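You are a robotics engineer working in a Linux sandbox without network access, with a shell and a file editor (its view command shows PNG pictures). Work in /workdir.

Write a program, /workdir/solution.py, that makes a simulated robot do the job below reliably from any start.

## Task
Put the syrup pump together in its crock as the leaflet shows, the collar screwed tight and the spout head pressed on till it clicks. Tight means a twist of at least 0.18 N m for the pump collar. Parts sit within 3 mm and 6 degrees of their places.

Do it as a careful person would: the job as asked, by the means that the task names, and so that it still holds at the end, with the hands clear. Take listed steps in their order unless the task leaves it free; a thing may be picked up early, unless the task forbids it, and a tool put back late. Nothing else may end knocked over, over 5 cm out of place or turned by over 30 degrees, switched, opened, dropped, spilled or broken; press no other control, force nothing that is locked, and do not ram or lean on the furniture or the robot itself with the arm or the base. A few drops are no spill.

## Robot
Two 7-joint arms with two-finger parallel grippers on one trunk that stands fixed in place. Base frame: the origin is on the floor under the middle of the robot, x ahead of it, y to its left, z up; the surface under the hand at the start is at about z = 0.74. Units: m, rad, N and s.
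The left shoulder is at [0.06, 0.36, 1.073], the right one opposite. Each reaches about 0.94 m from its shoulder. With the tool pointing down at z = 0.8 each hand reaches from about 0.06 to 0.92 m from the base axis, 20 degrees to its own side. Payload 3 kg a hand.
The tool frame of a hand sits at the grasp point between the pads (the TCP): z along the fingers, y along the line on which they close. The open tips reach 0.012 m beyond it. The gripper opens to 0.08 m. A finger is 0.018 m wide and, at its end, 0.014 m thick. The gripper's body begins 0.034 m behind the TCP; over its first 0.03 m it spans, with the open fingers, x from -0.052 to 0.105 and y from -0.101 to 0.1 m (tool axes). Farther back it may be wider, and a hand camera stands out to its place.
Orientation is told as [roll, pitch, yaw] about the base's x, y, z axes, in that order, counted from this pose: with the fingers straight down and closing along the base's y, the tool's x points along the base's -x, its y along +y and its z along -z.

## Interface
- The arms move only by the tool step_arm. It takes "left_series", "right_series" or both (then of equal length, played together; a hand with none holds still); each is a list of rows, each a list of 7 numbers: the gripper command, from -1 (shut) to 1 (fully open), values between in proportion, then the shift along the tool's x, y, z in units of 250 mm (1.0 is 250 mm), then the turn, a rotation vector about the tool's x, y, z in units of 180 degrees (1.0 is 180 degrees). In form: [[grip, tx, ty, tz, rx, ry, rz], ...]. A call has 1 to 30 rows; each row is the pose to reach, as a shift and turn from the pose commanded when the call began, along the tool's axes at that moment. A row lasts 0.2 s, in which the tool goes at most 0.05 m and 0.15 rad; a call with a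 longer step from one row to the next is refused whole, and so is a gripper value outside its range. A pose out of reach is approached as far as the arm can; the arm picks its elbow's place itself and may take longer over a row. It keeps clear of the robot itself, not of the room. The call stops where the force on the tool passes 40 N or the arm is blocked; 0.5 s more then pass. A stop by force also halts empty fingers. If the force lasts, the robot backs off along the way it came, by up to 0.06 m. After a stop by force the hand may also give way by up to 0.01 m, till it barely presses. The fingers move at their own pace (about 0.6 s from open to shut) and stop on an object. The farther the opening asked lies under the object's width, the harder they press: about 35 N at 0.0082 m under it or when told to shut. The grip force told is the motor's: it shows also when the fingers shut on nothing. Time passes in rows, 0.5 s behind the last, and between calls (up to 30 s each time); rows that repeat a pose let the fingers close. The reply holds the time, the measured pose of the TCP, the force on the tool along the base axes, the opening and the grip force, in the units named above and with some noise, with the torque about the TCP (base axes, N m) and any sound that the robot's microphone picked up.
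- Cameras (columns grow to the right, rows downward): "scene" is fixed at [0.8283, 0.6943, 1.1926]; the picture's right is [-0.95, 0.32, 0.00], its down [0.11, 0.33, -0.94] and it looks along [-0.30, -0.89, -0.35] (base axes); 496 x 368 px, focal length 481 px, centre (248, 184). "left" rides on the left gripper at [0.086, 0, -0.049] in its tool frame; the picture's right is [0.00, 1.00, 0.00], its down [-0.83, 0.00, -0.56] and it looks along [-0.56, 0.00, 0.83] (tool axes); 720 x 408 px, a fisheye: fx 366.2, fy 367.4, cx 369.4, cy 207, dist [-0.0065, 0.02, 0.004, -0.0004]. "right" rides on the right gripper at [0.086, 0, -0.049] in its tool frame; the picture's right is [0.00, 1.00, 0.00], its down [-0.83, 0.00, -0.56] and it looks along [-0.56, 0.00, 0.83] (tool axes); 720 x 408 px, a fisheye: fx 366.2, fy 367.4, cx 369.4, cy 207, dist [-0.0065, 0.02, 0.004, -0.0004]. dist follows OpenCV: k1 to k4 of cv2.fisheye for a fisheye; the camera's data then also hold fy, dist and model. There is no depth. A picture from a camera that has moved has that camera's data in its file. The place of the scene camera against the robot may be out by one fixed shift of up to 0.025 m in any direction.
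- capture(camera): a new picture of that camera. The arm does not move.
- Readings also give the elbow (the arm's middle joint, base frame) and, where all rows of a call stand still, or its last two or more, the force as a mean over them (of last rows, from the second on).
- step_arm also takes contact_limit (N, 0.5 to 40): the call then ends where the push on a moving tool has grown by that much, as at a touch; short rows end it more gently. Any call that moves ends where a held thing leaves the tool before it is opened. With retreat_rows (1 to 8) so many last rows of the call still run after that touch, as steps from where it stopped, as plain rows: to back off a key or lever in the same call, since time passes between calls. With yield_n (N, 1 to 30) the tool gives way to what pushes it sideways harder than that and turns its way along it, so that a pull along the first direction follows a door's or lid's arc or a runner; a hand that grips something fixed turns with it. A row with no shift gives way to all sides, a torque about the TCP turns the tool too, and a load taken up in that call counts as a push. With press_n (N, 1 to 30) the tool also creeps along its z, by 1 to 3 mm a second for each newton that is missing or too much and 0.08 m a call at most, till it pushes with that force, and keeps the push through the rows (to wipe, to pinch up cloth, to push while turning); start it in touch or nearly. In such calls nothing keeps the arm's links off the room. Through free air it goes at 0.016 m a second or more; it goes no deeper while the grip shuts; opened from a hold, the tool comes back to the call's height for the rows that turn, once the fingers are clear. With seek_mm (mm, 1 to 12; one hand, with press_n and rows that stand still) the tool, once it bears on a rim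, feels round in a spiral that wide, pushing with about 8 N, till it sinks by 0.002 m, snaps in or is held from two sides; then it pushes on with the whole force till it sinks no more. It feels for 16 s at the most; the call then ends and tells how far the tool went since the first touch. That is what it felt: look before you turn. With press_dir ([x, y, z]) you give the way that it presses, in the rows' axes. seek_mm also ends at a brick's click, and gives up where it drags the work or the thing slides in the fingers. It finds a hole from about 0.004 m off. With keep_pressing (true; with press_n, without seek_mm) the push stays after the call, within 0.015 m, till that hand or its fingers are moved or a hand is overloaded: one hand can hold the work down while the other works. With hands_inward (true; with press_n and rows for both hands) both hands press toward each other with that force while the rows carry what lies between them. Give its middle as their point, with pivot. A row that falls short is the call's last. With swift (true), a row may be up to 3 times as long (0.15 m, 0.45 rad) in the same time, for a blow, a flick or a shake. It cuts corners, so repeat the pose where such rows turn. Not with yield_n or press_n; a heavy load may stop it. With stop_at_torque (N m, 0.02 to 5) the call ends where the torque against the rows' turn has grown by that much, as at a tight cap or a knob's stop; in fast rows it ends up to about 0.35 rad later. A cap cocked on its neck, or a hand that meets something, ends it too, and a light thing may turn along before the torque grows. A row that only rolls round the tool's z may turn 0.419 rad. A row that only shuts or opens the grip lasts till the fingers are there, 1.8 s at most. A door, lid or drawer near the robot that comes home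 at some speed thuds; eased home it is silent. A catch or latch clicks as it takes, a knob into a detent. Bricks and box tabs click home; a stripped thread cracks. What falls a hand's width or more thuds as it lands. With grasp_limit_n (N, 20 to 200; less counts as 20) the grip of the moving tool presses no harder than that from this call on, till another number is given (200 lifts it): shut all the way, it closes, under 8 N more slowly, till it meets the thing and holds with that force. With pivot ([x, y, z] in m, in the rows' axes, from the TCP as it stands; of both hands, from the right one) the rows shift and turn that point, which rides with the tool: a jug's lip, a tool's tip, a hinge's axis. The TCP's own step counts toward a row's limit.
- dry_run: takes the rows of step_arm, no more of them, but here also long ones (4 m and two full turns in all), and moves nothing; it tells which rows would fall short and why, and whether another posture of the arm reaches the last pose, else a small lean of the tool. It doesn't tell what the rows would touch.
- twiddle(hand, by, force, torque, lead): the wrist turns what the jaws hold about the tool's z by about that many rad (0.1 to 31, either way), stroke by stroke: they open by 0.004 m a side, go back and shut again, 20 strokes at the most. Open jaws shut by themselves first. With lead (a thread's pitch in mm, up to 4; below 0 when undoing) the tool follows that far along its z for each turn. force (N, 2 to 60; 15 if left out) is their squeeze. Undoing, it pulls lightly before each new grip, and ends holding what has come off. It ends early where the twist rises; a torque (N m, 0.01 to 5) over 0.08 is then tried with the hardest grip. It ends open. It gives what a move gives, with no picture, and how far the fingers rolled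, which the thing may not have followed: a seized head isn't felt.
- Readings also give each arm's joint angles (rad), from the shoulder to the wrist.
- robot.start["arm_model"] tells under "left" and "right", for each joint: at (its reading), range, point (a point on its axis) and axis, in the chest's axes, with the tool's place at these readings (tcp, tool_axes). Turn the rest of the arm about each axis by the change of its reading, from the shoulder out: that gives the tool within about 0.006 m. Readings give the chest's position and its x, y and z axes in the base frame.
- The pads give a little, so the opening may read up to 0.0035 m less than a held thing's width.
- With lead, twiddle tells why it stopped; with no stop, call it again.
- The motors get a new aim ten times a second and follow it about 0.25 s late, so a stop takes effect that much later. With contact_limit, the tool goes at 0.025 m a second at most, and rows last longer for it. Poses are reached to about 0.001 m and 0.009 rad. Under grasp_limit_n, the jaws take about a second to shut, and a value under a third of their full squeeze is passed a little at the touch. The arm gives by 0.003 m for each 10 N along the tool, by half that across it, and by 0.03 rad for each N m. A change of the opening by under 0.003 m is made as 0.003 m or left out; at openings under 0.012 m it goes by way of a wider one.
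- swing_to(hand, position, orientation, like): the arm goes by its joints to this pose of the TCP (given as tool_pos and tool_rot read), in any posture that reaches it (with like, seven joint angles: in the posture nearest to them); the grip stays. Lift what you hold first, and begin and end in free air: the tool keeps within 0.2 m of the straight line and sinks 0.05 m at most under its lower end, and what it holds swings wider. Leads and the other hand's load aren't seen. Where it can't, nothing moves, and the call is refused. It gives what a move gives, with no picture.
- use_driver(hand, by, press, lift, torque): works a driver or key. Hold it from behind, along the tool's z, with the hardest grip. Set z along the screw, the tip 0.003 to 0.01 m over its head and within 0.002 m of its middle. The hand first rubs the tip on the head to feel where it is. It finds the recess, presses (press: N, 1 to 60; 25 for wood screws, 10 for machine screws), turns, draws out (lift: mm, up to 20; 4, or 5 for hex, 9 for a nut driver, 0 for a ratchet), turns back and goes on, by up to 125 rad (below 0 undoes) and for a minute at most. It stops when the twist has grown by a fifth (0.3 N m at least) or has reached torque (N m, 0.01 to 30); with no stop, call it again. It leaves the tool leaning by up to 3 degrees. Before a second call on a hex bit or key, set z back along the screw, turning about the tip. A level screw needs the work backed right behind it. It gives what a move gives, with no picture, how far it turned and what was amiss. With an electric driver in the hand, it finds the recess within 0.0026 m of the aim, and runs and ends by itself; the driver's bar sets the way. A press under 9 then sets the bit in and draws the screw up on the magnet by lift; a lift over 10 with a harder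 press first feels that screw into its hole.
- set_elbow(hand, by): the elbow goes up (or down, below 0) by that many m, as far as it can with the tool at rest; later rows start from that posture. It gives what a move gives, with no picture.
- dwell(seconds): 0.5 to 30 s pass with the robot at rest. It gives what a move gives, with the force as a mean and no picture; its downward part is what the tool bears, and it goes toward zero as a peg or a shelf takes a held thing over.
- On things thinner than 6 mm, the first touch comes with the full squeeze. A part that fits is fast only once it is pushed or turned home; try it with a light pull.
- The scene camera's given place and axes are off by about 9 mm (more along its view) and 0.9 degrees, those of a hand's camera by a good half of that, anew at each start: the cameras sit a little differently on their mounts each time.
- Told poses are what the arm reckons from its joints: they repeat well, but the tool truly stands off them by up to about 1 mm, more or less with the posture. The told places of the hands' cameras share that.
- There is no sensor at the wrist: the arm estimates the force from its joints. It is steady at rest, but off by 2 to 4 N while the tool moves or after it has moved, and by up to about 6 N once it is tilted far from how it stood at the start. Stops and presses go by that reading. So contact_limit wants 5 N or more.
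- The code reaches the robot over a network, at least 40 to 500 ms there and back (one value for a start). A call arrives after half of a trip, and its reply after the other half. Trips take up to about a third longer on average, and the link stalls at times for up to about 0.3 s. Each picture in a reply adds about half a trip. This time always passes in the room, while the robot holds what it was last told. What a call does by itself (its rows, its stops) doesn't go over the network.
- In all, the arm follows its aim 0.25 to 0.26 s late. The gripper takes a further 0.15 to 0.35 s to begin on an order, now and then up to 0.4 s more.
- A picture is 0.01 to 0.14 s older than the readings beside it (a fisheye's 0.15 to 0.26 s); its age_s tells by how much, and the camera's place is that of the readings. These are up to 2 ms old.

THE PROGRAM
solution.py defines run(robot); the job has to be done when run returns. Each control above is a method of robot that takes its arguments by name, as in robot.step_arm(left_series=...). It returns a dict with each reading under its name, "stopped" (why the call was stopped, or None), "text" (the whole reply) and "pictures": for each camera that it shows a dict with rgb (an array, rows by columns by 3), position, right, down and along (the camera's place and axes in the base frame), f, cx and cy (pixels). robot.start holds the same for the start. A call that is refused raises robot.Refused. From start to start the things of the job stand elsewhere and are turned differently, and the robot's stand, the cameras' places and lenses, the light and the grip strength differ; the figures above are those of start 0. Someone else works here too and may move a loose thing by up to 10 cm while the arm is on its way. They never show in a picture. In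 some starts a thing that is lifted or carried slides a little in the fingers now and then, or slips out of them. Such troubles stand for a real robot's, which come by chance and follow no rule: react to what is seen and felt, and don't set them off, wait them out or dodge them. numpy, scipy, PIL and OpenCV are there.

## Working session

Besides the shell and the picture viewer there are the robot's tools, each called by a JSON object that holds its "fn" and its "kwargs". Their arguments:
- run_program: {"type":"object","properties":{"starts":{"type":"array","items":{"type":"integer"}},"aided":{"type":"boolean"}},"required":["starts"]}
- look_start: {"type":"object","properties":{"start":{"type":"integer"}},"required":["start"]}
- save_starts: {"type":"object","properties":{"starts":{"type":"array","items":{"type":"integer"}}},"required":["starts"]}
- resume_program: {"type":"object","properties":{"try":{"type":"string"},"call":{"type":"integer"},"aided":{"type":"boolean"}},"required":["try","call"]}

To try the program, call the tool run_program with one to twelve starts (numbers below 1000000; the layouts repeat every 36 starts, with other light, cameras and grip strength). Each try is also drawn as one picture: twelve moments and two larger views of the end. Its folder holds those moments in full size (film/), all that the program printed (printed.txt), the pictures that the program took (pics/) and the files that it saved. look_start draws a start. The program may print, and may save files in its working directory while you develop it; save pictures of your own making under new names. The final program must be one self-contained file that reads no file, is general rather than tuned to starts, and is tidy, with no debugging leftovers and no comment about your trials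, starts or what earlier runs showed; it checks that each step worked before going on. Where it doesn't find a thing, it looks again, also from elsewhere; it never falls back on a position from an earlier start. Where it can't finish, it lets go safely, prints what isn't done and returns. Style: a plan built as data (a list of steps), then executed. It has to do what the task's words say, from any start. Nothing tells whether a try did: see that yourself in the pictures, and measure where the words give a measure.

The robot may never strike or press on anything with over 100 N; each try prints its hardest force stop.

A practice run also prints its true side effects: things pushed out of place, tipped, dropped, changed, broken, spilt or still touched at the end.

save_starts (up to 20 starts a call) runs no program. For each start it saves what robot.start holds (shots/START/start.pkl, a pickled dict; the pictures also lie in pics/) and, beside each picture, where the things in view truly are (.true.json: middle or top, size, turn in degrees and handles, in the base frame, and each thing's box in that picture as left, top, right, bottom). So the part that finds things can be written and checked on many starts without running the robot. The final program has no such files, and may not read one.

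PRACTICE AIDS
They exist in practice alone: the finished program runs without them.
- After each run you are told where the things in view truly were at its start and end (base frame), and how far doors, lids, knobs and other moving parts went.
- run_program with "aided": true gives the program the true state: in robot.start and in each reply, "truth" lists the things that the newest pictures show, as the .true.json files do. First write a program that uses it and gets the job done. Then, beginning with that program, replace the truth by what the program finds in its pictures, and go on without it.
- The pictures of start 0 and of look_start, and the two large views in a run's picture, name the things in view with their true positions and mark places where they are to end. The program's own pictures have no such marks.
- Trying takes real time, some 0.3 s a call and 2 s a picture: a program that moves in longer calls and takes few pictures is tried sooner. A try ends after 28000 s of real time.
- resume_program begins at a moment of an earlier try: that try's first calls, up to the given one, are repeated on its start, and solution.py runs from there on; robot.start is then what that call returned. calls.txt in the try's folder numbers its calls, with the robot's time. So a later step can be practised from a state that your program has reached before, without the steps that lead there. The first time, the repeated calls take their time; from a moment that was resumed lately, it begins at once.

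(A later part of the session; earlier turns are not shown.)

```bash
cd /workdir && cat src/30_view.py src/40_shape.py
```

```text
# ---------------------------------------------------------------- pictures


def frame_of(shift=(0, 0, 0), turn=(0, 0, 0)):
    """A frame is a 4 x 4 matrix; turn is a rotation vector."""
    frame = np.eye(4)
    frame[:3, :3] = cv2.Rodrigues(np.array(turn, float))[0]
    frame[:3, 3] = shift
    return frame


def hand_frame(pose):
    frame = frame_of(pose[:3])
    frame[:3, :3] = axes_of(pose)
    return frame


def carry(frame, points):
    return points @ frame[:3, :3].T + frame[:3, 3]


def unit(vectors):
    return vectors / (np.linalg.norm(vectors, axis=-1, keepdims=True) + 1e-12)


def sample(image, pixels):
    """The image's values at pixels of any array shape; zero outside it."""
    flat = pixels.reshape(-1, 2).astype(np.float32)
    padded = np.pad(flat, ((0, -len(flat) % 256 or 256), (0, 0))).reshape(-1, 256, 2)
    values = cv2.remap(image, padded, None, cv2.INTER_LINEAR)
    return values.reshape(-1, *image.shape[2:])[:len(flat)].reshape(pixels.shape[:-1] + image.shape[2:])


class View:
    """A picture of a hand's fisheye camera."""

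    def __init__(self, picture, arm):
        self.arm = arm
        self.hand = hand_frame(arm.pose())
        self.told = frame_of(picture["position"])
        self.told[:3, :3] = Rotation.from_matrix(np.array([picture[k] for k in ("right", "down", "along")]).T).as_matrix()
        self.focal = np.array([picture["f"], picture["fy"]])
        self.middle = np.array([picture["cx"], picture["cy"]])
        self.bend = [*picture["dist"][::-1], 1.0]
        self.rgb = picture["rgb"]
        self.open = np.zeros(self.rgb.shape[:2], np.uint8)
        self.open[4:-4, 4:-4] = 1
        for box in hand_boxes(float(arm.read("opening")))[len(HAND_BOXES):]:
            corners = np.stack(np.meshgrid(*[np.linspace(low - 0.001, high + 0.001, 3) for low, high in box]), -1)
            self.cover(carry(self.hand, corners.reshape(-1, 3)))

    @property
    def frame(self):
        return self.told @ self.arm.mount

    def lens(self, points):
        """Pixels of points given in the camera's frame."""
        across = np.hypot(points[..., 0], points[..., 1]) + 1e-12
        angle = np.arctan2(across, points[..., 2])
        return points[..., :2] * (angle * np.polyval(self.bend, angle ** 2) / across)[..., None] * self.focal + self.middle

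    def project(self, points):
        return self.lens(carry(np.linalg.inv(self.frame), points))

    def cover(self, points):
        """Marks the hull of these points as hidden."""
        cv2.fillConvexPoly(self.open, cv2.convexHull(self.project(points).round().astype(np.int32)), 0)

    def shows(self, pixels):
        return sample(self.open, pixels) > 0

    @cached_property
    def smooth(self):
        return cv2.GaussianBlur(self.rgb.astype(np.float32), (0, 0), 0.7)

    @cached_property
    def grain(self):
        """The colour gradient, per pixel, that noise alone makes."""
        return float(np.percentile(np.linalg.norm(np.gradient(self.smooth, axis=1), axis=2), 50)) + 0.3

    @cached_property
    def edges(self):
        """At each pixel the edge's strength (0 to 1) times the cosine and sine of twice its normal's angle."""
        along_x, along_y = (cv2.Sobel(self.smooth, cv2.CV_32F, k, 1 - k, scale=1 / 8) for k in (1, 0))
        xx, yy, xy = (along_x ** 2).sum(2), (along_y ** 2).sum(2), (along_x * along_y).sum(2)
        return np.dstack([xx - yy, 2 * xy]) * (self.open / (xx + yy + (4 * self.grain) ** 2))[..., None]

    @cached_property
    def colours(self):
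        """Hue, saturation and value, with the table as white."""
        pale = self.smooth[::4, ::4].reshape(-1, 3)
        pale = pale[pale.min(1) >= min(0.7, np.percentile(pale.min(1) / (pale.max(1) + 1), 80)) * pale.max(1)]
        pale = pale[pale[:, 1] >= np.median(pale[:, 1])] + 1
        white = np.median(pale / pale[:, 1:2], axis=0) * np.median(pale[:, 1])
        return cv2.cvtColor(self.smooth / white, cv2.COLOR_RGB2HSV)


class Patch:
    """A square of the table, cut into cells."""

    def __init__(self, middle, half, cell):
        self.cell, self.count = cell, 6 * int(np.ceil(half / cell / 3))
        fine = (np.arange(self.count) - (self.count - 1) / 2) * cell
        self.points, self.coarse = (
            np.stack([*np.meshgrid(middle[0] + steps, middle[1] + steps), np.full((len(steps),) * 2, TABLE_Z)], -1)
            for steps in (fine, fine.reshape(-1, 6).mean(1)))

    def seen_in(self, view, image, height):
        """The image as it falls on the cells at this height over the table, and which cells the view shows."""
        pixels = cv2.resize(view.project(self.coarse + height * UP).astype(np.float32), (self.count,) * 2)
        return cv2.remap(image, pixels, None, cv2.INTER_LINEAR), cv2.remap(view.open, pixels, None, cv2.INTER_NEAREST)
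# ---------------------------------------------------------------- shapes and their outlines


def circle(count):
    angles = np.linspace(0, 2 * np.pi, count, endpoint=False)
    return np.column_stack([np.cos(angles), np.sin(angles), 0 * angles])


class Lathe:
    """A round solid. Its profile lists (radius, height) in mm, from the bottom up the outside and down the inside.

    Only the corners listed in creases show as lines on the solid; the others show where they bound it.
    """

    def __init__(self, *profile, creases=(), seat=np.eye(4)):
        self.profile = np.array(profile, float) / 1000
        self.creases, self.seat = creases, seat

    def hides(self, points, eye):
        """Whether the solid lies between the points and the eye, all in its own frame."""
        rays = unit(eye - points)
        slope = np.where(np.abs(rays[:, 2:]) < 1e-4, 1e-4, rays[:, 2:])
        (radius, height), (widen, rise) = self.profile[:-1].T, np.diff(self.profile, axis=0).T
        start, pace = (height - points[:, 2:]) / slope, rise / slope
        first = points[:, None, :2] + start[..., None] * rays[:, None, :2]
        drift = pace[..., None] * rays[:, None, :2]
        a = (drift ** 2).sum(2) - widen ** 2 + 1e-15
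        b = (first * drift).sum(2) - radius * widen
        c = (first ** 2).sum(2) - radius ** 2
        root = np.sqrt(np.maximum(b * b - a * c, 0))
        shares = np.stack([-b - root, -b + root]) / a
        return ((root > 0) & (shares >= 0) & (shares <= 1) & (start + shares * pace > 0.0007)).any((0, 2))

    def outline(self, eye, spacing):
        """Points and tangents of the rims, and of the lines where the sides turn away from the eye."""
        points, tangents = [], []
        sides = np.diff(self.profile, axis=0)
        for k, (radius, height) in enumerate(self.profile[:-1]):
            if radius > 0:
                outward = circle(int(np.clip(2 * np.pi * radius / spacing, 16, 120)))
                facing = [rise * (outward @ eye - radius) > widen * (eye[2] - height) for widen, rise in sides[[k - 1, k]]]
                outward = outward[(facing[0] != facing[1]) | (k in self.creases)]
                points.append(radius * outward + height * UP)
                tangents.append(np.cross(UP, outward))
        for (r0, z0), (r1, z1) in zip(self.profile, self.profile[1:]):
            cosine = (r0 + (r1 - r0) * (eye[2] - z0) / (z1 - z0)) / (np.hypot(*eye[:2]) + 1e-9) if z1 > z0 else 2
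            if abs(cosine) < 1:
                count = int(np.clip(round(np.hypot(r1 - r0, z1 - z0) / spacing), 1, 30))
                shares = (np.arange(count)[:, None] + 0.5) / count
                for angle in np.arctan2(eye[1], eye[0]) + np.array([-1, 1]) * np.arccos(cosine):
                    low, high = (np.array([r * np.cos(angle), r * np.sin(angle), z]) for r, z in ((r0, z0), (r1, z1)))
                    points.append(low + shares * (high - low))
                    tangents.append(np.tile(unit(high - low), (count, 1)))
        return np.vstack(points or [np.zeros((0, 3))]), np.vstack(tangents or [np.zeros((0, 3))])


class Sphere(Lathe):
    def __init__(self, radius):
        super().__init__(*[(radius * np.sin(angle), radius - radius * np.cos(angle)) for angle in np.linspace(0, np.pi, 9)])
        self.radius = radius / 1000

    def outline(self, eye, spacing):
        toward = unit(eye - self.radius * UP)
        outward = Rotation.align_vectors(toward, UP)[0].apply(circle(24))
        return self.radius * (UP + outward), np.cross(toward, outward)


@dataclass
class Body:
    """A thing made of lathes, and its frame, whose origin is the middle of its foot."""
    lathes: tuple
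    frame: np.ndarray

    @property
    def foot(self):
        return self.frame[:3, 3]

    def at(self, frame):
        return Body(self.lathes, frame)

    def surface(self):
        return np.vstack([carry(self.frame @ lathe.seat, lathe_points(lathe.profile)) for lathe in self.lathes])

    def hides(self, points, eye):
        hidden = np.zeros(len(points), bool)
        for lathe in self.lathes:
            inward = np.linalg.inv(self.frame @ lathe.seat)
            hidden |= lathe.hides(carry(inward, points), carry(inward, eye))
        return hidden

    def outline(self, view, others=()):
        """The visible outline: points in the body's frame, their pixels, and the normals there in the picture."""
        eye = view.frame[:3, 3]
        spacing = 3 * np.linalg.norm(eye - self.foot) / view.focal[0]
        points, tangents = [], []
        for lathe in self.lathes:
            own = lathe.outline(carry(np.linalg.inv(self.frame @ lathe.seat), eye), spacing)
            points.append(carry(lathe.seat, own[0]))
            tangents.append(own[1] @ lathe.seat[:3, :3].T)
        points, tangents = np.vstack(points), np.vstack(tangents)
        placed = carry(self.frame, points)
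        pixels = view.project(placed)
        along = unit(view.project(carry(self.frame, points + 1e-4 * tangents)) - pixels)
        seen = view.shows(pixels)
        for body in (self, *others):
            seen[seen] = ~body.hides(placed[seen], eye)
        return points[seen], pixels[seen], along[seen, ::-1] * [1, -1]


def edge_match(view, pixels, normals, blur=0.0):
    """How well the picture has edges (0 to 1) at these pixels across these normals."""
    edges = cv2.GaussianBlur(view.edges, (0, 0), blur) if blur else view.edges
    doubled = np.stack([normals[..., 0] ** 2 - normals[..., 1] ** 2, 2 * normals[..., 0] * normals[..., 1]], -1)
    return (sample(edges, pixels) * doubled).sum(-1)


def nearest_edges(view, pixels, normals, reach):
    """How far along each normal the best edge within reach lies, in pixels, and how clear it is (0 to 1)."""
    steps = np.arange(-reach - 1, reach + 1.1, 0.5)
    sideways = normals[:, None, None, ::-1] * [-1, 1] * np.array([-1, 0, 1])[:, None]
    colours = sample(view.smooth, pixels[:, None, None] + steps[:, None, None] * normals[:, None, None] + sideways).mean(2)
    slope = np.linalg.norm(colours[:, 2:] - colours[:, :-2], axis=2)
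    before, here, after = slope[:, :-2], slope[:, 1:-1], slope[:, 2:]
    clear = here ** 2 / (here ** 2 + (4 * view.grain) ** 2) * ((here >= before) & (here > after))
    best = (clear * np.sqrt(here) / (1 + 2 * (steps[2:-2] / reach) ** 2)).argmax(1)
    pick = np.arange(len(pixels)), best
    bend = np.minimum(before[pick] - 2 * here[pick] + after[pick], -1e-6)
    return steps[2:-2][best] + np.clip(0.25 * (before[pick] - after[pick]) / bend, -0.5, 0.5), clear[pick]


def fit_edges(views, arrange, spread, reaches, others=()):
    """Finds the numbers for which the outline lies on the pictures' edges.

    arrange(numbers) returns the body and may also set a camera's mount; spread tells how far from zero each number
    is likely to be. Returns the body and the share of its outline that has an edge.
    """
    numbers, share = np.zeros(len(spread)), 0.0
    for reach in reaches:
        body = arrange(numbers * spread)
        marks, weights = [], []
        for view in views:
            points, pixels, normals = body.outline(view, others)
            offsets, clear = nearest_edges(view, pixels, normals, reach)
            marks.append((view, points, pixels + offsets[:, None] * normals, normals))
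            weights.append(clear)
        weights = np.concatenate(weights)
        if len(weights) < 8:
            return body, 0.0

        def misses(trial):
            frame = arrange(trial * spread).frame
            return np.concatenate([((view.project(carry(frame, points)) - found) * normals).sum(1) for view, points, found, normals in marks])

        miss = misses(numbers)
        slopes = np.column_stack([(misses(numbers + 1e-3 * one) - miss) * 1e3 for one in np.eye(len(spread))])
        change = np.zeros(len(spread))
        for scale in np.geomspace(reach, max(reach / 5, 0.4), 6):
            trust = weights / (1 + ((miss + slopes @ change) / scale) ** 2) ** 2
            change = -np.linalg.solve(slopes.T * trust @ slopes + np.eye(len(spread)), slopes.T * trust @ miss + numbers)
        numbers = numbers + change
        share = float(np.mean(weights * (np.abs(miss + slopes @ change) < 1.0)))
    return arrange(numbers * spread), share


def slide_to_edges(views, body, ways, within, others=()):
    """Tries shifts of the body along two ways, up to within m, and returns it at the one that suits the edges best."""
    pixel = min(np.linalg.norm(view.frame[:3, 3] - body.foot) / view.focal[0] for view in views)
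    step = max(pixel, within / 16)
    steps = np.arange(-within, within + step / 2, step)
    shifts = np.stack(np.meshgrid(steps, steps), -1).reshape(-1, 2)
    total = np.zeros(len(shifts))
    for view in views:
        points, pixels, normals = body.outline(view, others)
        placed = carry(body.frame, points)
        moves = np.stack([(view.project(placed + 1e-3 * way) - pixels) * 1e3 for way in ways])
        total += edge_match(view, pixels + np.tensordot(shifts, moves, 1), normals, 0.5 * step / pixel).sum(1)
    return body.at(frame_of(shifts[total.argmax()] @ ways) @ body.frame)
```

```bash
cd /workdir && cat src/50_parts.py src/55_find.py dev/off.py dev/mk.sh
```

```text
# ---------------------------------------------------------------- the things of the job


def ramp(values, zero, one):
    return np.clip((values - zero) / (one - zero), 0, 1)


def tinted(hue, spread, least, most=1.5):
    """Rates each pixel from 0 to 1: how near it is to this hue, with a saturation from least to most."""
    def rate(view):
        hues, saturations, _ = cv2.split(view.colours)
        off = np.abs((hues - hue + 180) % 360 - 180)
        return ramp(off, 2 * spread, spread) * ramp(saturations, 0.6 * least, least) * ramp(saturations, most + 0.1, most)
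    return rate


def dark(most):
    """Rates each pixel from 0 to 1: how near it is to a grey no lighter than most."""
    def rate(view):
        _, saturations, values = cv2.split(view.colours)
        return ramp(values, most + 0.15, most) * ramp(saturations * values, 0.09, 0.05)
    return rate


def glittering(view):
    """Rates each pixel from 0 to 1: how grey the picture is around it, and how busy in all directions."""
    _, saturations, values = cv2.split(view.colours)
    along_x, along_y = (cv2.Sobel(np.log(values + 0.1), cv2.CV_32F, k, 1 - k, scale=1 / 8) for k in (1, 0))
    xx, yy, xy, tint, light = (cv2.GaussianBlur(image, (0, 0), 2) for image in (
        along_x ** 2, along_y ** 2, along_x * along_y, saturations * values, values))
    busy = np.sqrt(np.maximum((xx + yy) / 2 - np.hypot((xx - yy) / 2, xy), 0))
    return ramp(busy, 0.012, 0.04) * ramp(tint, 0.12, 0.07) * ramp(light, 0.25, 0.4)


@dataclass(frozen=True)
class Kind:
    name: str
    lathes: tuple
    colour: object  # rates the pixels of a view
    spot: tuple  # the level discs or rings where that colour shows: inner radius, outer radius, heights
    stand: float = 0.0  # how far over the table it waits


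CROCK = Kind("crock", (Lathe((0, 0), (51, 0), (56, 6), (56, 102), (52, 110), (23.4, 120), (23.4, 138), (21.25, 138),
                             (21.25, 135), (17, 135), (17, 113), (0, 113), creases=(4, 7, 9)),),
             tinted(42, 7, 0.18, 0.45), (0.028, 0.052, 0.112))
SEAL = Kind("neck seal", (Lathe((16.2, 0), (20.4, 0), (20.4, 5.7), (16.2, 5.7), (16.2, 0), creases=(2, 3)),),
            tinted(4, 6, 0.4), (0.0165, 0.0205, 0.004), stand=0.016)
BARREL = Kind("barrel", (Lathe((0, 0), (5.5, 0), (5.5, 13), (15, 17), (16, 22), (16, 108), (22.5, 108), (22.5, 111), (21.5, 112),
                               (14.5, 112), (13.3, 110.7), (13.3, 40), (0, 40), creases=(8, 10)),),
              dark(0.25), (0, 0.012, 0.111))
BALL = Kind("ball", (Sphere(8),), tinted(223, 10, 0.4), (0, 0.007, 0.008))
SPRING = Kind("spring", (Lathe((0, 0), (11.7, 1), (11.7, 49), (0, 50)),), glittering, (0, 0.010, 0.012, 0.027, 0.042))
PLUNGER = Kind("plunger", (Lathe((0, 0), (12.5, 0), (12.5, 14), (5.9, 14), (5.9, 66.5), (4, 67), (4, 78), (3, 79), (0, 79), creases=(2,)),),
               tinted(44, 6, 0.6), (0, 0.006, 0.015, 0.04, 0.065))
COLLAR = Kind("collar", (Lathe((24, 0), (27.5, 0), (27.5, 23.6), (6.5, 23.6), (6.5, 20), (24, 20), (24, 0), creases=(2, 3)),),
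              dark(0.5), (0.008, 0.027, 0.02))
RING = Kind("portion ring", (Lathe((7, 0), (13, 0), (13, 14.7), (7, 14.7), (7, 0), creases=(2, 3)),),
            tinted(127, 10, 0.3), (0.007, 0.013, 0.012))
SPOUT = Kind("spout head", (Lathe((0, 0), (16, 0), (16, 26), (18, 26.5), (14.8, 31), (0, 31), creases=(4,)),
                            Lathe((0, 17), (4, 18), (4, 61), (0, 65), seat=frame_of((0, 0, 0.019), (0, np.pi / 2, 0)))),
             tinted(19, 6, 0.28), (0, 0.017, 0.025))
# ---------------------------------------------------------------- finding things


def colour_map(views, kind, patch, heights):
    """For each cell, how much of the kind's colour the views see there at these heights."""
    total, count = np.zeros((2, patch.count, patch.count), np.float32)
    for view in views:
        image = kind.colour(view)
        for height in heights:
            rates, shown = patch.seen_in(view, image, height)
            total += rates * shown
            count += shown
    return total / np.maximum(count, len(heights) * min(len(views), 2))


def likely_spots(views, kind, patch, count=8):
    """The places where the kind's colour shows in the kind's size, each with a rating from 0 to 1."""
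    inner, outer, *heights = kind.spot
    steps = np.arange(-int((outer + 0.016) / patch.cell), int((outer + 0.016) / patch.cell) + 1) * patch.cell
    radii = np.hypot(*np.meshgrid(steps, steps))
    inside = (radii >= inner) & (radii <= outer)
    outside = (radii > outer + 0.005) & (radii < outer + 0.016) | (radii < inner - 0.005)
    ratings = cv2.filter2D(colour_map(views, kind, patch, kind.stand + np.array(heights)), -1, inside / inside.sum() - outside / outside.sum())
    peaks = (ratings == cv2.dilate(ratings, inside.astype(np.uint8) | (radii < inner + 0.006))) & (ratings > 0.12)
    order = np.argsort(-ratings[peaks])[:count]
    return list(zip(patch.points[peaks][order] + kind.stand * UP, ratings[peaks][order]))


def best_views(views, body, others, count=6):
    """The views that show most of the body's outline."""
    middle = body.surface().mean(0)
    views = [view for view in views if view.shows(view.project(middle))]
    lengths = [len(body.outline(view, others)[0]) / np.linalg.norm(view.frame[:3, 3] - middle) for view in views]
    return [views[k] for k in np.argsort(lengths)[::-1][:count] if lengths[k] > 0]


def outline_match(views, body, others=()):
    """How well the pictures' edges follow the body's outline, from 0 to 1."""
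    matches = np.concatenate([edge_match(view, *body.outline(view, others)[1:]) for view in views])
    return float(matches.sum() / max(len(matches), 12))


def turned_to_colour(views, kind, body):
    """The spout head, turned about its axis so that its tube lies where the views see its colour."""
    angles = np.arange(0, 2 * np.pi, 0.02)
    tube = carry(kind.lathes[1].seat, np.linspace(0.024, 0.06, 8)[:, None] * UP)
    frames = [body.frame @ frame_of(turn=angle * UP) for angle in angles]
    points = np.array([carry(frame, tube) for frame in frames])
    ratings = sum(sample(kind.colour(view) * view.open, view.project(points)).mean(1) for view in views)
    return body.at(frames[gaussian_filter1d(ratings, 3, mode="wrap").argmax()])


def settle(views, kind, body, within, others=()):
    """The standing body, shifted on its support by up to within m so that it suits the views."""
    head = slide_to_edges(views, Body(body.lathes[:1], body.frame), np.eye(3)[:2], within, others)
    body = body.at(head.frame)
    if kind is SPOUT:
        body = turned_to_colour(views, kind, body)
    spread = np.array([0.002, 0.002, 0.05 if kind is SPOUT else 0.0])
    return fit_edges(views, lambda n: body.at(body.frame @ frame_of((n[0], n[1], 0), n[2] * UP)), spread, (3, 2, 2), others)[0]


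def search(views, kind, patch, others=()):
    """The places where the kind may stand, best first, each as a rating from 0 to 1 and a body."""
    found = []
    for foot, rating in likely_spots(views, kind, patch):
        body = Body(kind.lathes, frame_of(foot))
        near = best_views(views, body, others)
        if near:
            body = settle(near, kind, body, 0.008, others)
            found.append((float(rating), outline_match(near, body, others), body))
    return sorted(found, key=lambda entry: -entry[0] * entry[1])
"""offline harness: execs the src modules, loads saved views"""
import glob,pickle,sys,time
for f in sorted(glob.glob('/workdir/src/[0-6]*.py')): exec(compile(open(f).read(),f,'exec'))
np.set_printoptions(precision=4,suppress=True,linewidth=200)
cv2.setNumThreads(1)
class FakeArm:
    def __init__(s,side): s.side=side; s.mount=np.eye(4); s.shoulder=SHOULDERS[side]
    def pose(s): return s.p
    def read(s,n): return s.w
def mkview(d,arms):
    a=arms[d['hand']]; a.p=d['pose'] if 'pose' in d else np.array([*d['pos'],*d['rot']]); a.w=d['w']; v=View(d['pic'],a); v.tag=d.get('tag'); v.p=a.p; v.w=a.w; return v
def load(s):
    D=pickle.load(open(sorted(glob.glob(f'/workdir/runs/*_start{s}/data.pkl'))[-1],'rb')); arms={h:FakeArm(h) for h in('left','right')}
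    return [mkview(d,arms) for d in D['views']],arms,D['T']
STARTS=[2,5,6,7,8,12,13,18,22,24,32,34]
def overlay(view,bodies,size=300,zoom=None,others=()):
    P=np.vstack([b.outline(view,[o for o in (*bodies,*others) if o is not b])[1] for b in bodies])
    if not len(P): return np.zeros((size,size,3),'u1')
    c=(P.min(0)+P.max(0))/2; z=zoom or size/(np.ptp(P,axis=0).max()+16)
    M=np.array([[-z,0,size/2+z*c[0]],[0,-z,size/2+z*c[1]]])
    im=cv2.warpAffine(view.rgb,M,(size,size),flags=cv2.INTER_CUBIC)
    for p in P@M[:,:2].T+M[:,2]: cv2.circle(im,(int(p[0]*16),int(p[1]*16)),14,(255,0,255),-1,cv2.LINE_AA,4)
    return im
def show(ims,n=4,name='a'):
    ims=list(ims); ims+= [np.zeros_like(ims[0])]*(-len(ims)%n)
    cv2.imwrite(f'/workdir/pics/{name}.png',np.vstack([np.hstack(ims[i:i+n]) for i in range(0,len(ims),n)])[...,::-1])
def loadc(s):
    V,arms,T=load(s); M=pickle.load(open('/workdir/dev/mounts.pkl','rb'))[s]
    for h in arms: arms[h].mount=M[0][h]
    return V,arms,T
def tomo(items,rr,zr,res=0.25,nang=72):
    r=np.arange(rr[0],rr[1],res)/1e3; z=np.arange(zr[1],zr[0],-res)/1e3; acc=np.zeros((len(z),len(r))); cnt=acc+1e-3
    an=np.linspace(0,2*np.pi,nang,endpoint=False); U=np.stack([np.cos(an),np.sin(an),0*an],-1); Tn=np.stack([-np.sin(an),np.cos(an),0*an],-1)
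    for v,fr in items:
        P=carry(fr,r[None,:,None,None]*U+z[:,None,None,None]*UP); p=v.project(P); t=unit(v.project(P[::4,::4]+1e-4*Tn@fr[:3,:3].T)-p[::4,::4]); t=np.repeat(np.repeat(t,4,0),4,1)[:len(z),:len(r)]
        n=t[...,::-1]*[1,-1]; g=[np.linalg.norm(sample(v.smooth,p+(k+.5)*n)-sample(v.smooth,p+(k-.5)*n),axis=-1) for k in(-1.5,0,1.5)]
        e=(g[1]-0.5*(g[0]+g[2]))/(np.maximum(np.maximum(g[0],g[2]),g[1])+4*v.grain); ok=v.shows(p); acc+=(e*ok).sum(-1); cnt+=ok.sum(-1)
    return acc/cnt,r*1e3,z*1e3
def tomo_img(a,r,z,zoom=2,peaks=True):
    from scipy.ndimage import maximum_filter
    im=cv2.applyColorMap(np.clip(a/a.max()*255,0,255).astype('u1'),cv2.COLORMAP_INFERNO)[...,::-1]; im=np.ascontiguousarray(cv2.resize(im,None,fx=zoom,fy=zoom))
    pk=np.argwhere((a==maximum_filter(a,7))&(a>0.25*a.max())); pk=sorted(pk,key=lambda p:-a[p[0],p[1]])[:10]
    print([(float(round(r[j],2)),float(round(z[i],2)),float(round(a[i,j],2))) for i,j in pk])
    for i,j in pk: cv2.putText(im,f'{r[j]:.1f},{z[i]:.1f}',(int(j*zoom)+4,int(i*zoom)),0,0.38,(0,255,255))
    return im
KN={'syrup crock':CROCK,'neck seal':SEAL,'pump barrel':BARREL,'valve ball':BALL,'pump spring':SPRING,'pump plunger':PLUNGER,'portion ring':RING,'pump collar':COLLAR,'spout head':SPOUT}
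def true_body(T,n):
    t=T[n]; P=np.array([*t['centre'][:2],0.756 if n=='neck seal' else 0.74]); d=np.radians(t['yaw']-90)
    if n=='spout head': P=P-0.028*np.array([np.cos(d),np.sin(d),0])
    return Body(KN[n].lathes,frame_of(P,(0,0,d)))
#!/bin/bash
cd /workdir; python3 - "$@" <<'P'
import sys
open('solution.py','w').write('\n\n'.join(open(f).read() for f in sys.argv[1:]))
P
python3 -m py_compile solution.py
```

```bash
cd /workdir && cat dev/t10.py dev/t1.py dev/t7.py dev/c1.py dev/aid.py dev/lay.py dev/sift.py; cat tab.py; head -30 tab.txt
```

```text
exec(open('/workdir/dev/off.py').read())
def sweep(V,patch,hs):
    out=[]
    imgs=[np.log(v.smooth.mean(2)+20) for v in V]
    for h in hs:
        G=np.zeros((patch.count,patch.count,2),'f4'); D=G.copy(); N=np.zeros(G.shape[:2],'f4'); E=N.copy()
        for v,im in zip(V,imgs):
            a,sh=patch.seen_in(v,im,h); sh=cv2.erode(sh,np.ones((3,3)))
            gx,gy=(cv2.Sobel(a,cv2.CV_32F,k,1-k,scale=1/8) for k in(1,0)); m=gx*gx+gy*gy; w=sh/(m+0.02**2)
            sq=np.sqrt(w); G[...,0]+=gx*sq; G[...,1]+=gy*sq; D[...,0]+=(gx*gx-gy*gy)*w; D[...,1]+=2*gx*gy*w; N+=sh
        out.append(((G**2).sum(2)/np.maximum(N,5)**2,np.hypot(D[...,0],D[...,1])/np.maximum(N,5),N))
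    return [np.array(x) for x in zip(*out)]
ims=[]
for s in map(int,sys.argv[1:]):
    V,arms,T=loadc(s); V=V[:26]; crock=true_body(T,'syrup crock'); patch=Patch(crock.foot,0.45,0.002); hs=np.arange(-0.02,0.29,0.004); t=time.time()
    G,D,N=sweep(V,patch,hs); print(time.time()-t); pickle.dump((G.astype('f2'),D.astype('f2'),N.astype('u1'),hs),open(f'/tmp/sw{s}.pkl','wb'))
    for S,th in((G,0.35),(D,0.5)):
        S=np.array([cv2.GaussianBlur(x,(0,0),1.0) for x in S]); b=S.argmax(0); m=S.max(0)
        im=cv2.applyColorMap(np.clip((hs[b]+0.02)/0.31*255,0,255).astype('u1'),cv2.COLORMAP_TURBO)[...,::-1]*(m>th)[...,None]; im=np.ascontiguousarray(im)
        for n in('drying block','syrup pump leaflet','valve rest'):
            if n in T:
                t=T[n]; c=np.array(t['centre'][:2]); a=np.radians(t['yaw']); u=np.array([np.cos(a),np.sin(a)]); w=np.array([-u[1],u[0]]); sx,sy=np.array(t['size'][:2])/2
                cv2.polylines(im,[np.array([(c+i*sx*u+j*sy*w-patch.points[0,0,:2])/patch.cell for i,j in((1,1),(1,-1),(-1,-1),(-1,1))]).astype(int)],True,(120,120,120))
        ims.append(cv2.resize(im,None,fx=1.6,fy=1.6,interpolation=cv2.INTER_NEAREST))
show(ims,2)
exec(open('/workdir/dev/off.py').read()); exec(open('/workdir/dev/shapes.py').read())
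M=pickle.load(open('/workdir/dev/mounts.pkl','rb')); E=[]
for s in STARTS+[21,29,11]:
    V,arms,T=load(s)
    for h,a in arms.items():
        vs=[v for v in V if v.arm is a and v.tag=='calib']; b0=true_body(T,'syrup crock')
        def arrange(n):
            a.mount=frame_of(n[2:5],n[5:]); return b0.at(frame_of([n[0],n[1],0])@b0.frame)
        b,sh=fit_edges(vs,arrange,np.array([.01,.01]+[.004]*3+[.008]*3)/3,(24,16,10,6,4,2,2))
        d=np.linalg.inv(M[s][0][h])@a.mount
        v=vs[4]; Q=carry(v.hand,np.array([[0,0,0.0],[0,0,0.06]])); q=carry(np.linalg.inv(v.told@M[s][0][h]),Q); e=(carry(v.frame,q)-Q)@v.hand[:3,:3]
        E.append(np.r_[d[:3,3]*1e3,np.degrees(Rotation.from_matrix(d[:3,:3]).as_rotvec()),e.ravel()*1e3]); print(s,h,((b.foot-b0.foot)*1000).round(1)[:2],round(sh,2),E[-1].round(1))
print(np.mean(E,0).round(2),np.std(E,0).round(2))
exec(open('/workdir/dev/off.py').read())
import os
for s in map(int,sys.argv[1:]):
    V,arms,T=loadc(s); V=V[:26]; crock=true_body(T,'syrup crock'); patch=Patch(crock.foot,0.42,0.002); t0=time.time(); out=[]
    for n,k in KN.items():
        if k is CROCK or (os.environ.get("K") and k.name not in os.environ["K"]): continue
        F=search(V,k,patch,(crock,)); tb=true_body(T,n); e=[np.linalg.norm(b.foot-tb.foot)*1e3 for *_,b in F]
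        tr=[f for f,d in zip(F,e) if d<8][:1]; fa=[f for f,d in zip(F,e) if d>=8][:1]
        out.append(f"{k.name[-4:]} "+(f"{tr[0][0]*100:.0f}/{tr[0][1]*100:.0f} e{min(e):.1f}" if tr else 'MISS')+(f" ({fa[0][0]*100:.0f}/{fa[0][1]*100:.0f})" if fa else '')+('' if e and e[0]<8 else ' BAD'))
    print(s,' | '.join(out),f'{time.time()-t0:.0f}s',flush=True)
def run(robot):
    A=Aid(robot); out=[]
    def shot(a,tag):
        h=a.side; r=A.link.call('capture',camera=h); p=r['pictures'][h]; L=A.link.readings; A.note(r)
        out.append(dict(tag=tag,pic=p,hand=h,pose=a.pose(),w=L.get(h+'_opening'),q=L.get(h+'_joint angles')))
    def to(a,g):
        up=a.aim.copy(); up[2]=max(up[2],1.08) if np.linalg.norm(g[:2]-up[:2])>0.01 else up[2]
        st=a.go(up,g,step=0.048,turn=0.14)
        if st or np.abs(a.pose()-g).max()>0.012: print('off',a.side,g,a.pose(),st)
    l,r=A.arms['left'],A.arms['right']
    for a in sorted((l,r),key=lambda a:-abs(a.aim[1])): A.park(a)
    for a,y in((l,0.2),(r,-0.2)):
        to(a,pose_of([0.56,y,1.1],0.5)); shot(a,'first')
    C=np.array(A.T['syrup crock']['centre'])+[0.003,-0.002,0]
    for a,sg in((r,-1),(l,1)):
        A.park(A.other(a))
        for k,dy in enumerate((0.22,0.04)):
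            for dx,p in [(-0.22,0.4),(-0.06,0.45),(0.1,0.1)][::1 if k%2==0 else -1]:
                g=pose_of([max(C[0]+dx,0.33),C[1]+sg*dy,1.08],p)
                while not in_reach(a,g,0.02): g[:2]+=0.02*(a.shoulder[:2]-g[:2])
                to(a,g); shot(a,'survey')
        y0=nominal_yaw(a.shoulder,C)+(-0.5 if a.side=='left' else 0.5)
        for k,z in enumerate((1.05,0.93)):
            for d in (-1.9,0,1.9)[::1 if k%2==0 else -1]:
                to(a,pose_of([C[0],C[1],z],0,y0+d)); shot(a,'calib')
    pickle.dump(dict(views=out,T=A.T),open('data.pkl','wb'))
# ================================================================ dev: aided stand-in
import pickle
np.set_printoptions(precision=4,suppress=True,linewidth=200)
CAMP=np.array([0.086,0,-0.049]); CAMA=np.array([-0.5627,0,0.8267])
PROF={'syrup crock':[(0.056,0),(0.056,0.105),(0.024,0.122),(0.024,0.145),(0,0.145)],'neck seal':[(0.0205,0),(0.0205,0.006),(0,0.006)],
'pump barrel':[(0.016,0),(0.016,0.108),(0.0225,0.109),(0.0225,0.112),(0,0.112)],'valve ball':[(0.008,0),(0.008,0.016),(0,0.016)],'pump spring':[(0.012,0),(0.012,0.05),(0,0.05)],
'pump plunger':[(0.0125,0),(0.0125,0.011),(0.006,0.012),(0.006,0.079),(0,0.079)],'pump collar':[(0.0275,0),(0.0275,0.024),(0,0.024)],'portion ring':[(0.013,0),(0.013,0.015),(0,0.015)]}
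class Aid:
    def __init__(s,robot):
        s.link=Link(robot); s.T={}; s.note(robot.start)
        if robot.start.get('clock',0)>0: s.link.call('dwell',seconds=0.5)
        s.arms={h:Arm(s.link,h) for h in('left','right')}
    def note(s,r):
        for t in r.get('truth',[]): s.T[t['name']]=t
    def say(s,a,tag=''):
        L=s.link.readings; h=a.side
        extra=[l[:150] for l in L['text'].split('\n') if not l.startswith(('left','right','clock','chest','taken'))]
        print(f"[{L['clock']:.0f}] {tag} p={L[h+'_tool_pos']} F={L[h+'_wrist_force']} Mz={L[h+'_moment'][2]} w={L[h+'_opening']} g={L[h+'_gripper_force']}",*extra)
    def cap(s,a,name,*names):
        h=a.side; r=s.link.call('capture',camera=h); p=r['pictures'][h]; L=s.link.readings; s.note(r)
        pickle.dump(dict(pic=p,hand=h,pos=L.get(h+'_tool_pos'),rot=L.get(h+'_tool_rot'),w=L.get(h+'_opening'),q=L.get(h+'_joint angles'),truth=r.get('truth')),open(name+'.pkl','wb'))
        cv2.imwrite(name+'.png',p['rgb'][...,::-1])
        for t in r.get('truth',[]):
            if any(n in t['name'] for n in names): print('   T',name,t['name'],t['centre'],'tilt',t['tilt'],'yaw',t['yaw'],t['foot_top_z'])
    def cloud(s,skip):
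        P=[]
        for n,t in s.T.items():
            if n==skip: continue
            foot=np.array([*t['centre'][:2],t['foot_top_z'][0]])
            if n in PROF and t['tilt']<10: P.append(lathe_points(PROF[n])+foot); continue
            sx,sy,sz=t['size']; g=np.stack(np.meshgrid(np.linspace(-sx/2,sx/2,int(sx/.01)+2),np.linspace(-sy/2,sy/2,int(sy/.01)+2)),-1).reshape(-1,2)
            z=np.full(len(g),sz)
            if 'leaflet' in n: z=sz*np.clip((g[:,1]+sy/2)/0.13,0,1)
            if 'valve rest' in n: z=np.where(g[:,0]>0,0.005,0.015)
            P.append(foot+Rotation.from_euler('z',t['yaw'],degrees=True).apply(np.column_stack([g,z])))
        return np.vstack(P)
    def choose(s,name,point,width,pitches=(0,),yaws=None,sides=('left','right')):
        pts=s.cloud(name); pts=pts[np.linalg.norm(pts[:,:2]-point[:2],axis=1)<0.35]; best=None
        for h in sides:
            a=s.arms[h]; y0=nominal_yaw(a.shoulder,point)
            for pitch in pitches:
                for yaw in (y0+np.arange(-3.4,3.5,0.2) if yaws is None else yaws):
                    pose=pose_of(point,pitch,yaw)
                    if not in_reach(a,pose,0.01): continue
                    c=clearance(a,pose,width,pts)
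                    sc=min(c,0.02)-0.02*abs(pitch)-0.002*abs(yaw-y0)-0.01*np.linalg.norm(point[:2]-a.shoulder[:2])
                    if best is None or sc>best[0]: best=(sc,c,a,pose)
        print('choose',name,best[2].side,best[3],'clear',round(best[1],4)); return best[2],best[3]
    def park(s,a):
        p=pose_of([0.38,0.5 if a.side=='left' else -0.5,1.12]); up=a.aim.copy(); up[2]=max(up[2],1.05)
        if np.linalg.norm(a.aim[:3]-p[:3])>0.02: a.go(up,p)
    def other(s,a): return s.arms['left' if a.side=='right' else 'right']
    def over(s,a,pose,z=1.05):
        up=a.aim.copy(); up[2]=max(up[2],z); ov=pose.copy(); ov[2]=max(z,ov[2]); return a.go(up,ov,pose)
    def watch(s,a,target,dist,az,el):
        pose=pose_of([0,0,0],el-0.973,az); R=axes_of(pose); pose[:3]=np.array(target)-dist*(R@CAMA)-R@CAMP; s.over(a,pose)
import sys; sys.path.insert(0,'/workdir')
from tab import truth
import numpy as np, cv2
from PIL import Image
col={'neck seal':(220,0,0),'pump barrel':(120,120,120),'valve ball':(0,0,255),'pump spring':(0,200,200),'pump plunger':(220,180,0),'portion ring':(0,160,0),'pump collar':(0,0,0),'syrup crock':(200,170,120),'spout head':(120,60,20)}
S=np.full((6*200,6*260,3),255,'u1')
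for s in range(36):
    T=truth(s); im=np.full((200,260,3),255,'u1'); k=210
    px=lambda p:(np.array([(0.68-p[1])*k,(1.12-p[0])*k])*16).astype(int)
    for n,t in T.items():
        c=np.array(t['centre'][:2]); a=np.radians(t['yaw']); u=np.array([np.cos(a),np.sin(a)]); v=np.array([-u[1],u[0]]); sx,sy=np.array(t['size'][:2])/2
        if n in col and n!='spout head': cv2.circle(im,tuple(map(int,px(c))),int(sx*k*16),col[n],-1,cv2.LINE_AA,4)
        else: cv2.polylines(im,[np.array([px(c+i*sx*u+j*sy*v) for i,j in((1,1),(1,-1),(-1,-1),(-1,1))])],True,col.get(n,(255,0,255)),1,cv2.LINE_AA,4)
    cv2.putText(im,str(s),(3,12),0,0.45,(0,0,0)); im[0]=0; im[:,0]=0
    S[s//6*200:s//6*200+200,s%6*260:s%6*260+260]=im
    miss=[n for n in col if n not in T]
    out=[]
    for o in('drying block','valve rest','syrup pump leaflet'):
        if o not in T: out.append(o+' ?'); continue
        t=T[o]; a=np.radians(t['yaw']); R=np.array([[np.cos(a),np.sin(a)],[-np.sin(a),np.cos(a)]])
        d=sorted((float(np.linalg.norm(np.maximum(np.abs(R@(np.array(T[n]['centre'][:2])-t['centre'][:2]))-np.array(t['size'][:2])/2,0))),n.split()[-1]) for n in col if n in T and not(o=='valve rest' and n=='neck seal'))
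        out.append(o.split()[-1]+':'+','.join(f'{n} {x*1000:.0f}' for x,n in d if x<0.09))
    print(s,*out,miss or '',sep=' | ')
Image.fromarray(S).save('pics/a.png')
exec(open('/workdir/dev/off.py').read())
import os
def camrays(v,uv,df=0,dc=(0,0)):
    q=(uv-v.middle-dc)/(v.focal*(1+df)); d=np.linalg.norm(q,axis=1)+1e-12; t=d.copy()
    for _ in range(8): t=d/np.polyval(v.bend,t*t)
    return np.column_stack([q*(np.sin(t)/d)[:,None],np.cos(t)])
def bundle(V,arms,lens=False):
    sift=cv2.SIFT_create(contrastThreshold=0.02,enable_precise_upscale=True); F=[]
    for v in V:
        k,d=sift.detectAndCompute(cv2.cvtColor(v.rgb,cv2.COLOR_RGB2GRAY),cv2.erode(v.open,np.ones((15,15)))); uv=np.array([p.pt for p in k]); sz=np.array([p.size for p in k]); m=sz<7
        F.append((uv[m],np.sqrt(d[m]/d[m].sum(1,keepdims=True))))
    M=[]
    for i in range(len(V)):
        for j in range(i):
            S=F[i][1]@F[j][1].T; o=np.argsort(-S,1)[:,:2]; s=np.take_along_axis(S,o,1); g=np.sqrt(np.maximum(2-2*s[:,0],0))<0.72*np.sqrt(2-2*s[:,1])
            if g.sum()>3: M.append((i,j,F[i][0][g],F[j][0][o[g,0]]))
    def res(x,ret=False):
        for k,h in enumerate(('left','right')): arms[h].mount=frame_of(x[6*k:6*k+3]*.003,x[6*k+3:6*k+6]*.006)
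        fr=[frame_of(x[18+3*i:21+3*i]*0.0004)@v.frame for i,v in enumerate(V)]; out=[]; ok=[]
        L={h:((x[12+3*k]*.005,x[13+3*k:15+3*k]*2) if lens else (0,(0,0))) for k,h in enumerate(('left','right'))}
        for i,j,a,b in M:
            ra=camrays(V[i],a,*L[V[i].arm.side])@fr[i][:3,:3].T; rb=camrays(V[j],b,*L[V[j].arm.side])@fr[j][:3,:3].T; t=fr[j][:3,3]-fr[i][:3,3]
            n=unit(np.cross(t,ra+rb)); out.append(((ra-rb)*n).sum(1)*366/1.41)
        return np.concatenate(out)
    x=np.zeros(18+3*len(V))
    for sc in (6,3,1.5,0.8,0.5,0.4):
        r=res(x); J=np.column_stack([(res(x+1e-3*e)-r)*1e3 for e in np.eye(len(x))]); dx=np.zeros(len(x))
        for _ in range(4):
            w=1/(1+((r+J@dx)/sc)**2)**2/0.4**2; H=J.T*w@J+np.eye(len(x)); dx=-np.linalg.solve(H,J.T*w@r+x)
        x+=dx
    r=res(x); sd=np.sqrt(np.diag(np.linalg.inv(H)))
    print(len(r),'med',np.median(np.abs(r)).round(2),'mm',(x[[0,1,2,6,7,8]]*3).round(1),'deg',np.degrees(x[[3,4,5,9,10,11]]*.006).round(2),'sd',(sd[:3]*3).round(2),'view',(x[18:].std()*.4).round(2),*(('lens',(x[12:18]*[.5,2,2,.5,2,2]).round(2)) if lens else ()))
    return x
if __name__=='__main__':
    out={}
    for s in STARTS:
        V,arms,T=load(s); print(s,end=' '); x=bundle(V,arms,lens=len(sys.argv)>1); out[s]=({h:a.mount for h,a in arms.items()},x[18:].reshape(-1,3)*.0004)
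    if len(sys.argv)==1: pickle.dump(out,open('/workdir/dev/mounts.pkl','wb'))
import json,pickle,numpy as np
def truth(s):
    T={}
    for c in ['scene','left','right']:
        for t in json.load(open(f'shots/{s}/pics/000_{c}.true.json'))['things']:
            T[t['name']]=t
    return T
if __name__=='__main__':
  names=set()
  for s in range(36):
    T=truth(s); names|=set(T)
  for n in sorted(names):
    print('==',n)
    for s in range(36):
        t=truth(s).get(n)
        if t: print(s,t['centre'],t['size'],t['yaw'],t['tilt'],t['foot_top_z'],{k:v for k,v in t.items() if k not in('name','centre','size','yaw','tilt','foot_top_z','box')} or '')
== card holder
7 [0.44, 0.565, 0.751] [0.068, 0.072, 0.022] -90.0 0 [0.74, 0.762] 
11 [0.49, 0.415, 0.751] [0.068, 0.072, 0.022] -90.0 0 [0.74, 0.762] 
15 [0.852, 0.442, 0.751] [0.068, 0.072, 0.022] -135.0 0 [0.74, 0.762] 
17 [0.44, 0.465, 0.751] [0.068, 0.072, 0.022] -90.0 0 [0.74, 0.762] 
22 [0.852, 0.371, 0.751] [0.068, 0.072, 0.022] -135.0 0 [0.74, 0.762] 
26 [0.852, 0.371, 0.751] [0.068, 0.072, 0.022] -135.0 0 [0.74, 0.762] 
== drying block
1 [0.76, 0.095, 0.765] [0.17, 0.06, 0.05] -135.0 0 [0.74, 0.79] 
2 [0.76, 0.025, 0.765] [0.17, 0.06, 0.05] -135.0 0 [0.74, 0.79] 
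4 [0.57, 0.205, 0.765] [0.17, 0.06, 0.05] -90.0 0 [0.74, 0.79] 
5 [0.76, 0.095, 0.765] [0.17, 0.06, 0.05] -135.0 0 [0.74, 0.79] 
6 [0.76, 0.095, 0.765] [0.17, 0.06, 0.05] -135.0 0 [0.74, 0.79] 
7 [0.62, 0.255, 0.765] [0.17, 0.06, 0.05] -90.0 0 [0.74, 0.79] 
9 [0.76, 0.025, 0.765] [0.17, 0.06, 0.05] -135.0 0 [0.74, 0.79] 
10 [0.76, 0.095, 0.765] [0.17, 0.06, 0.05] -135.0 0 [0.74, 0.79] 
11 [0.67, 0.105, 0.765] [0.17, 0.06, 0.05] -90.0 0 [0.74, 0.79] 
14 [0.831, 0.025, 0.765] [0.17, 0.06, 0.05] -135.0 0 [0.74, 0.79] 
15 [0.76, 0.095, 0.765] [0.17, 0.06, 0.05] -135.0 0 [0.74, 0.79] 
16 [0.795, 0.06, 0.765] [0.17, 0.06, 0.05] -135.0 0 [0.74, 0.79] 
17 [0.62, 0.155, 0.765] [0.17, 0.06, 0.05] -90.0 0 [0.74, 0.79] 
20 [0.76, 0.095, 0.765] [0.17, 0.06, 0.05] -135.0 0 [0.74, 0.79] 
21 [0.52, 0.255, 0.765] [0.17, 0.06, 0.05] -90.0 0 [0.74, 0.79] 
22 [0.76, 0.025, 0.765] [0.17, 0.06, 0.05] -135.0 0 [0.74, 0.79] 
24 [0.791, 0.057, 0.765] [0.17, 0.06, 0.05] -135.0 0 [0.74, 0.79] 
25 [0.62, 0.255, 0.765] [0.17, 0.06, 0.05] -90.0 0 [0.74, 0.79] 
26 [0.76, 0.025, 0.765] [0.17, 0.06, 0.05] -135.0 0 [0.74, 0.79] 
27 [0.795, 0.131, 0.765] [0.17, 0.06, 0.05] -135.0 0 [0.74, 0.79] 
29 [0.52, 0.155, 0.765] [0.17, 0.06, 0.05] -90.0 0 [0.74, 0.79] 
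32 [0.549, 0.489, 0.765] [0.17, 0.06, 0.05] -105.0 0 [0.74, 0.79] 
```

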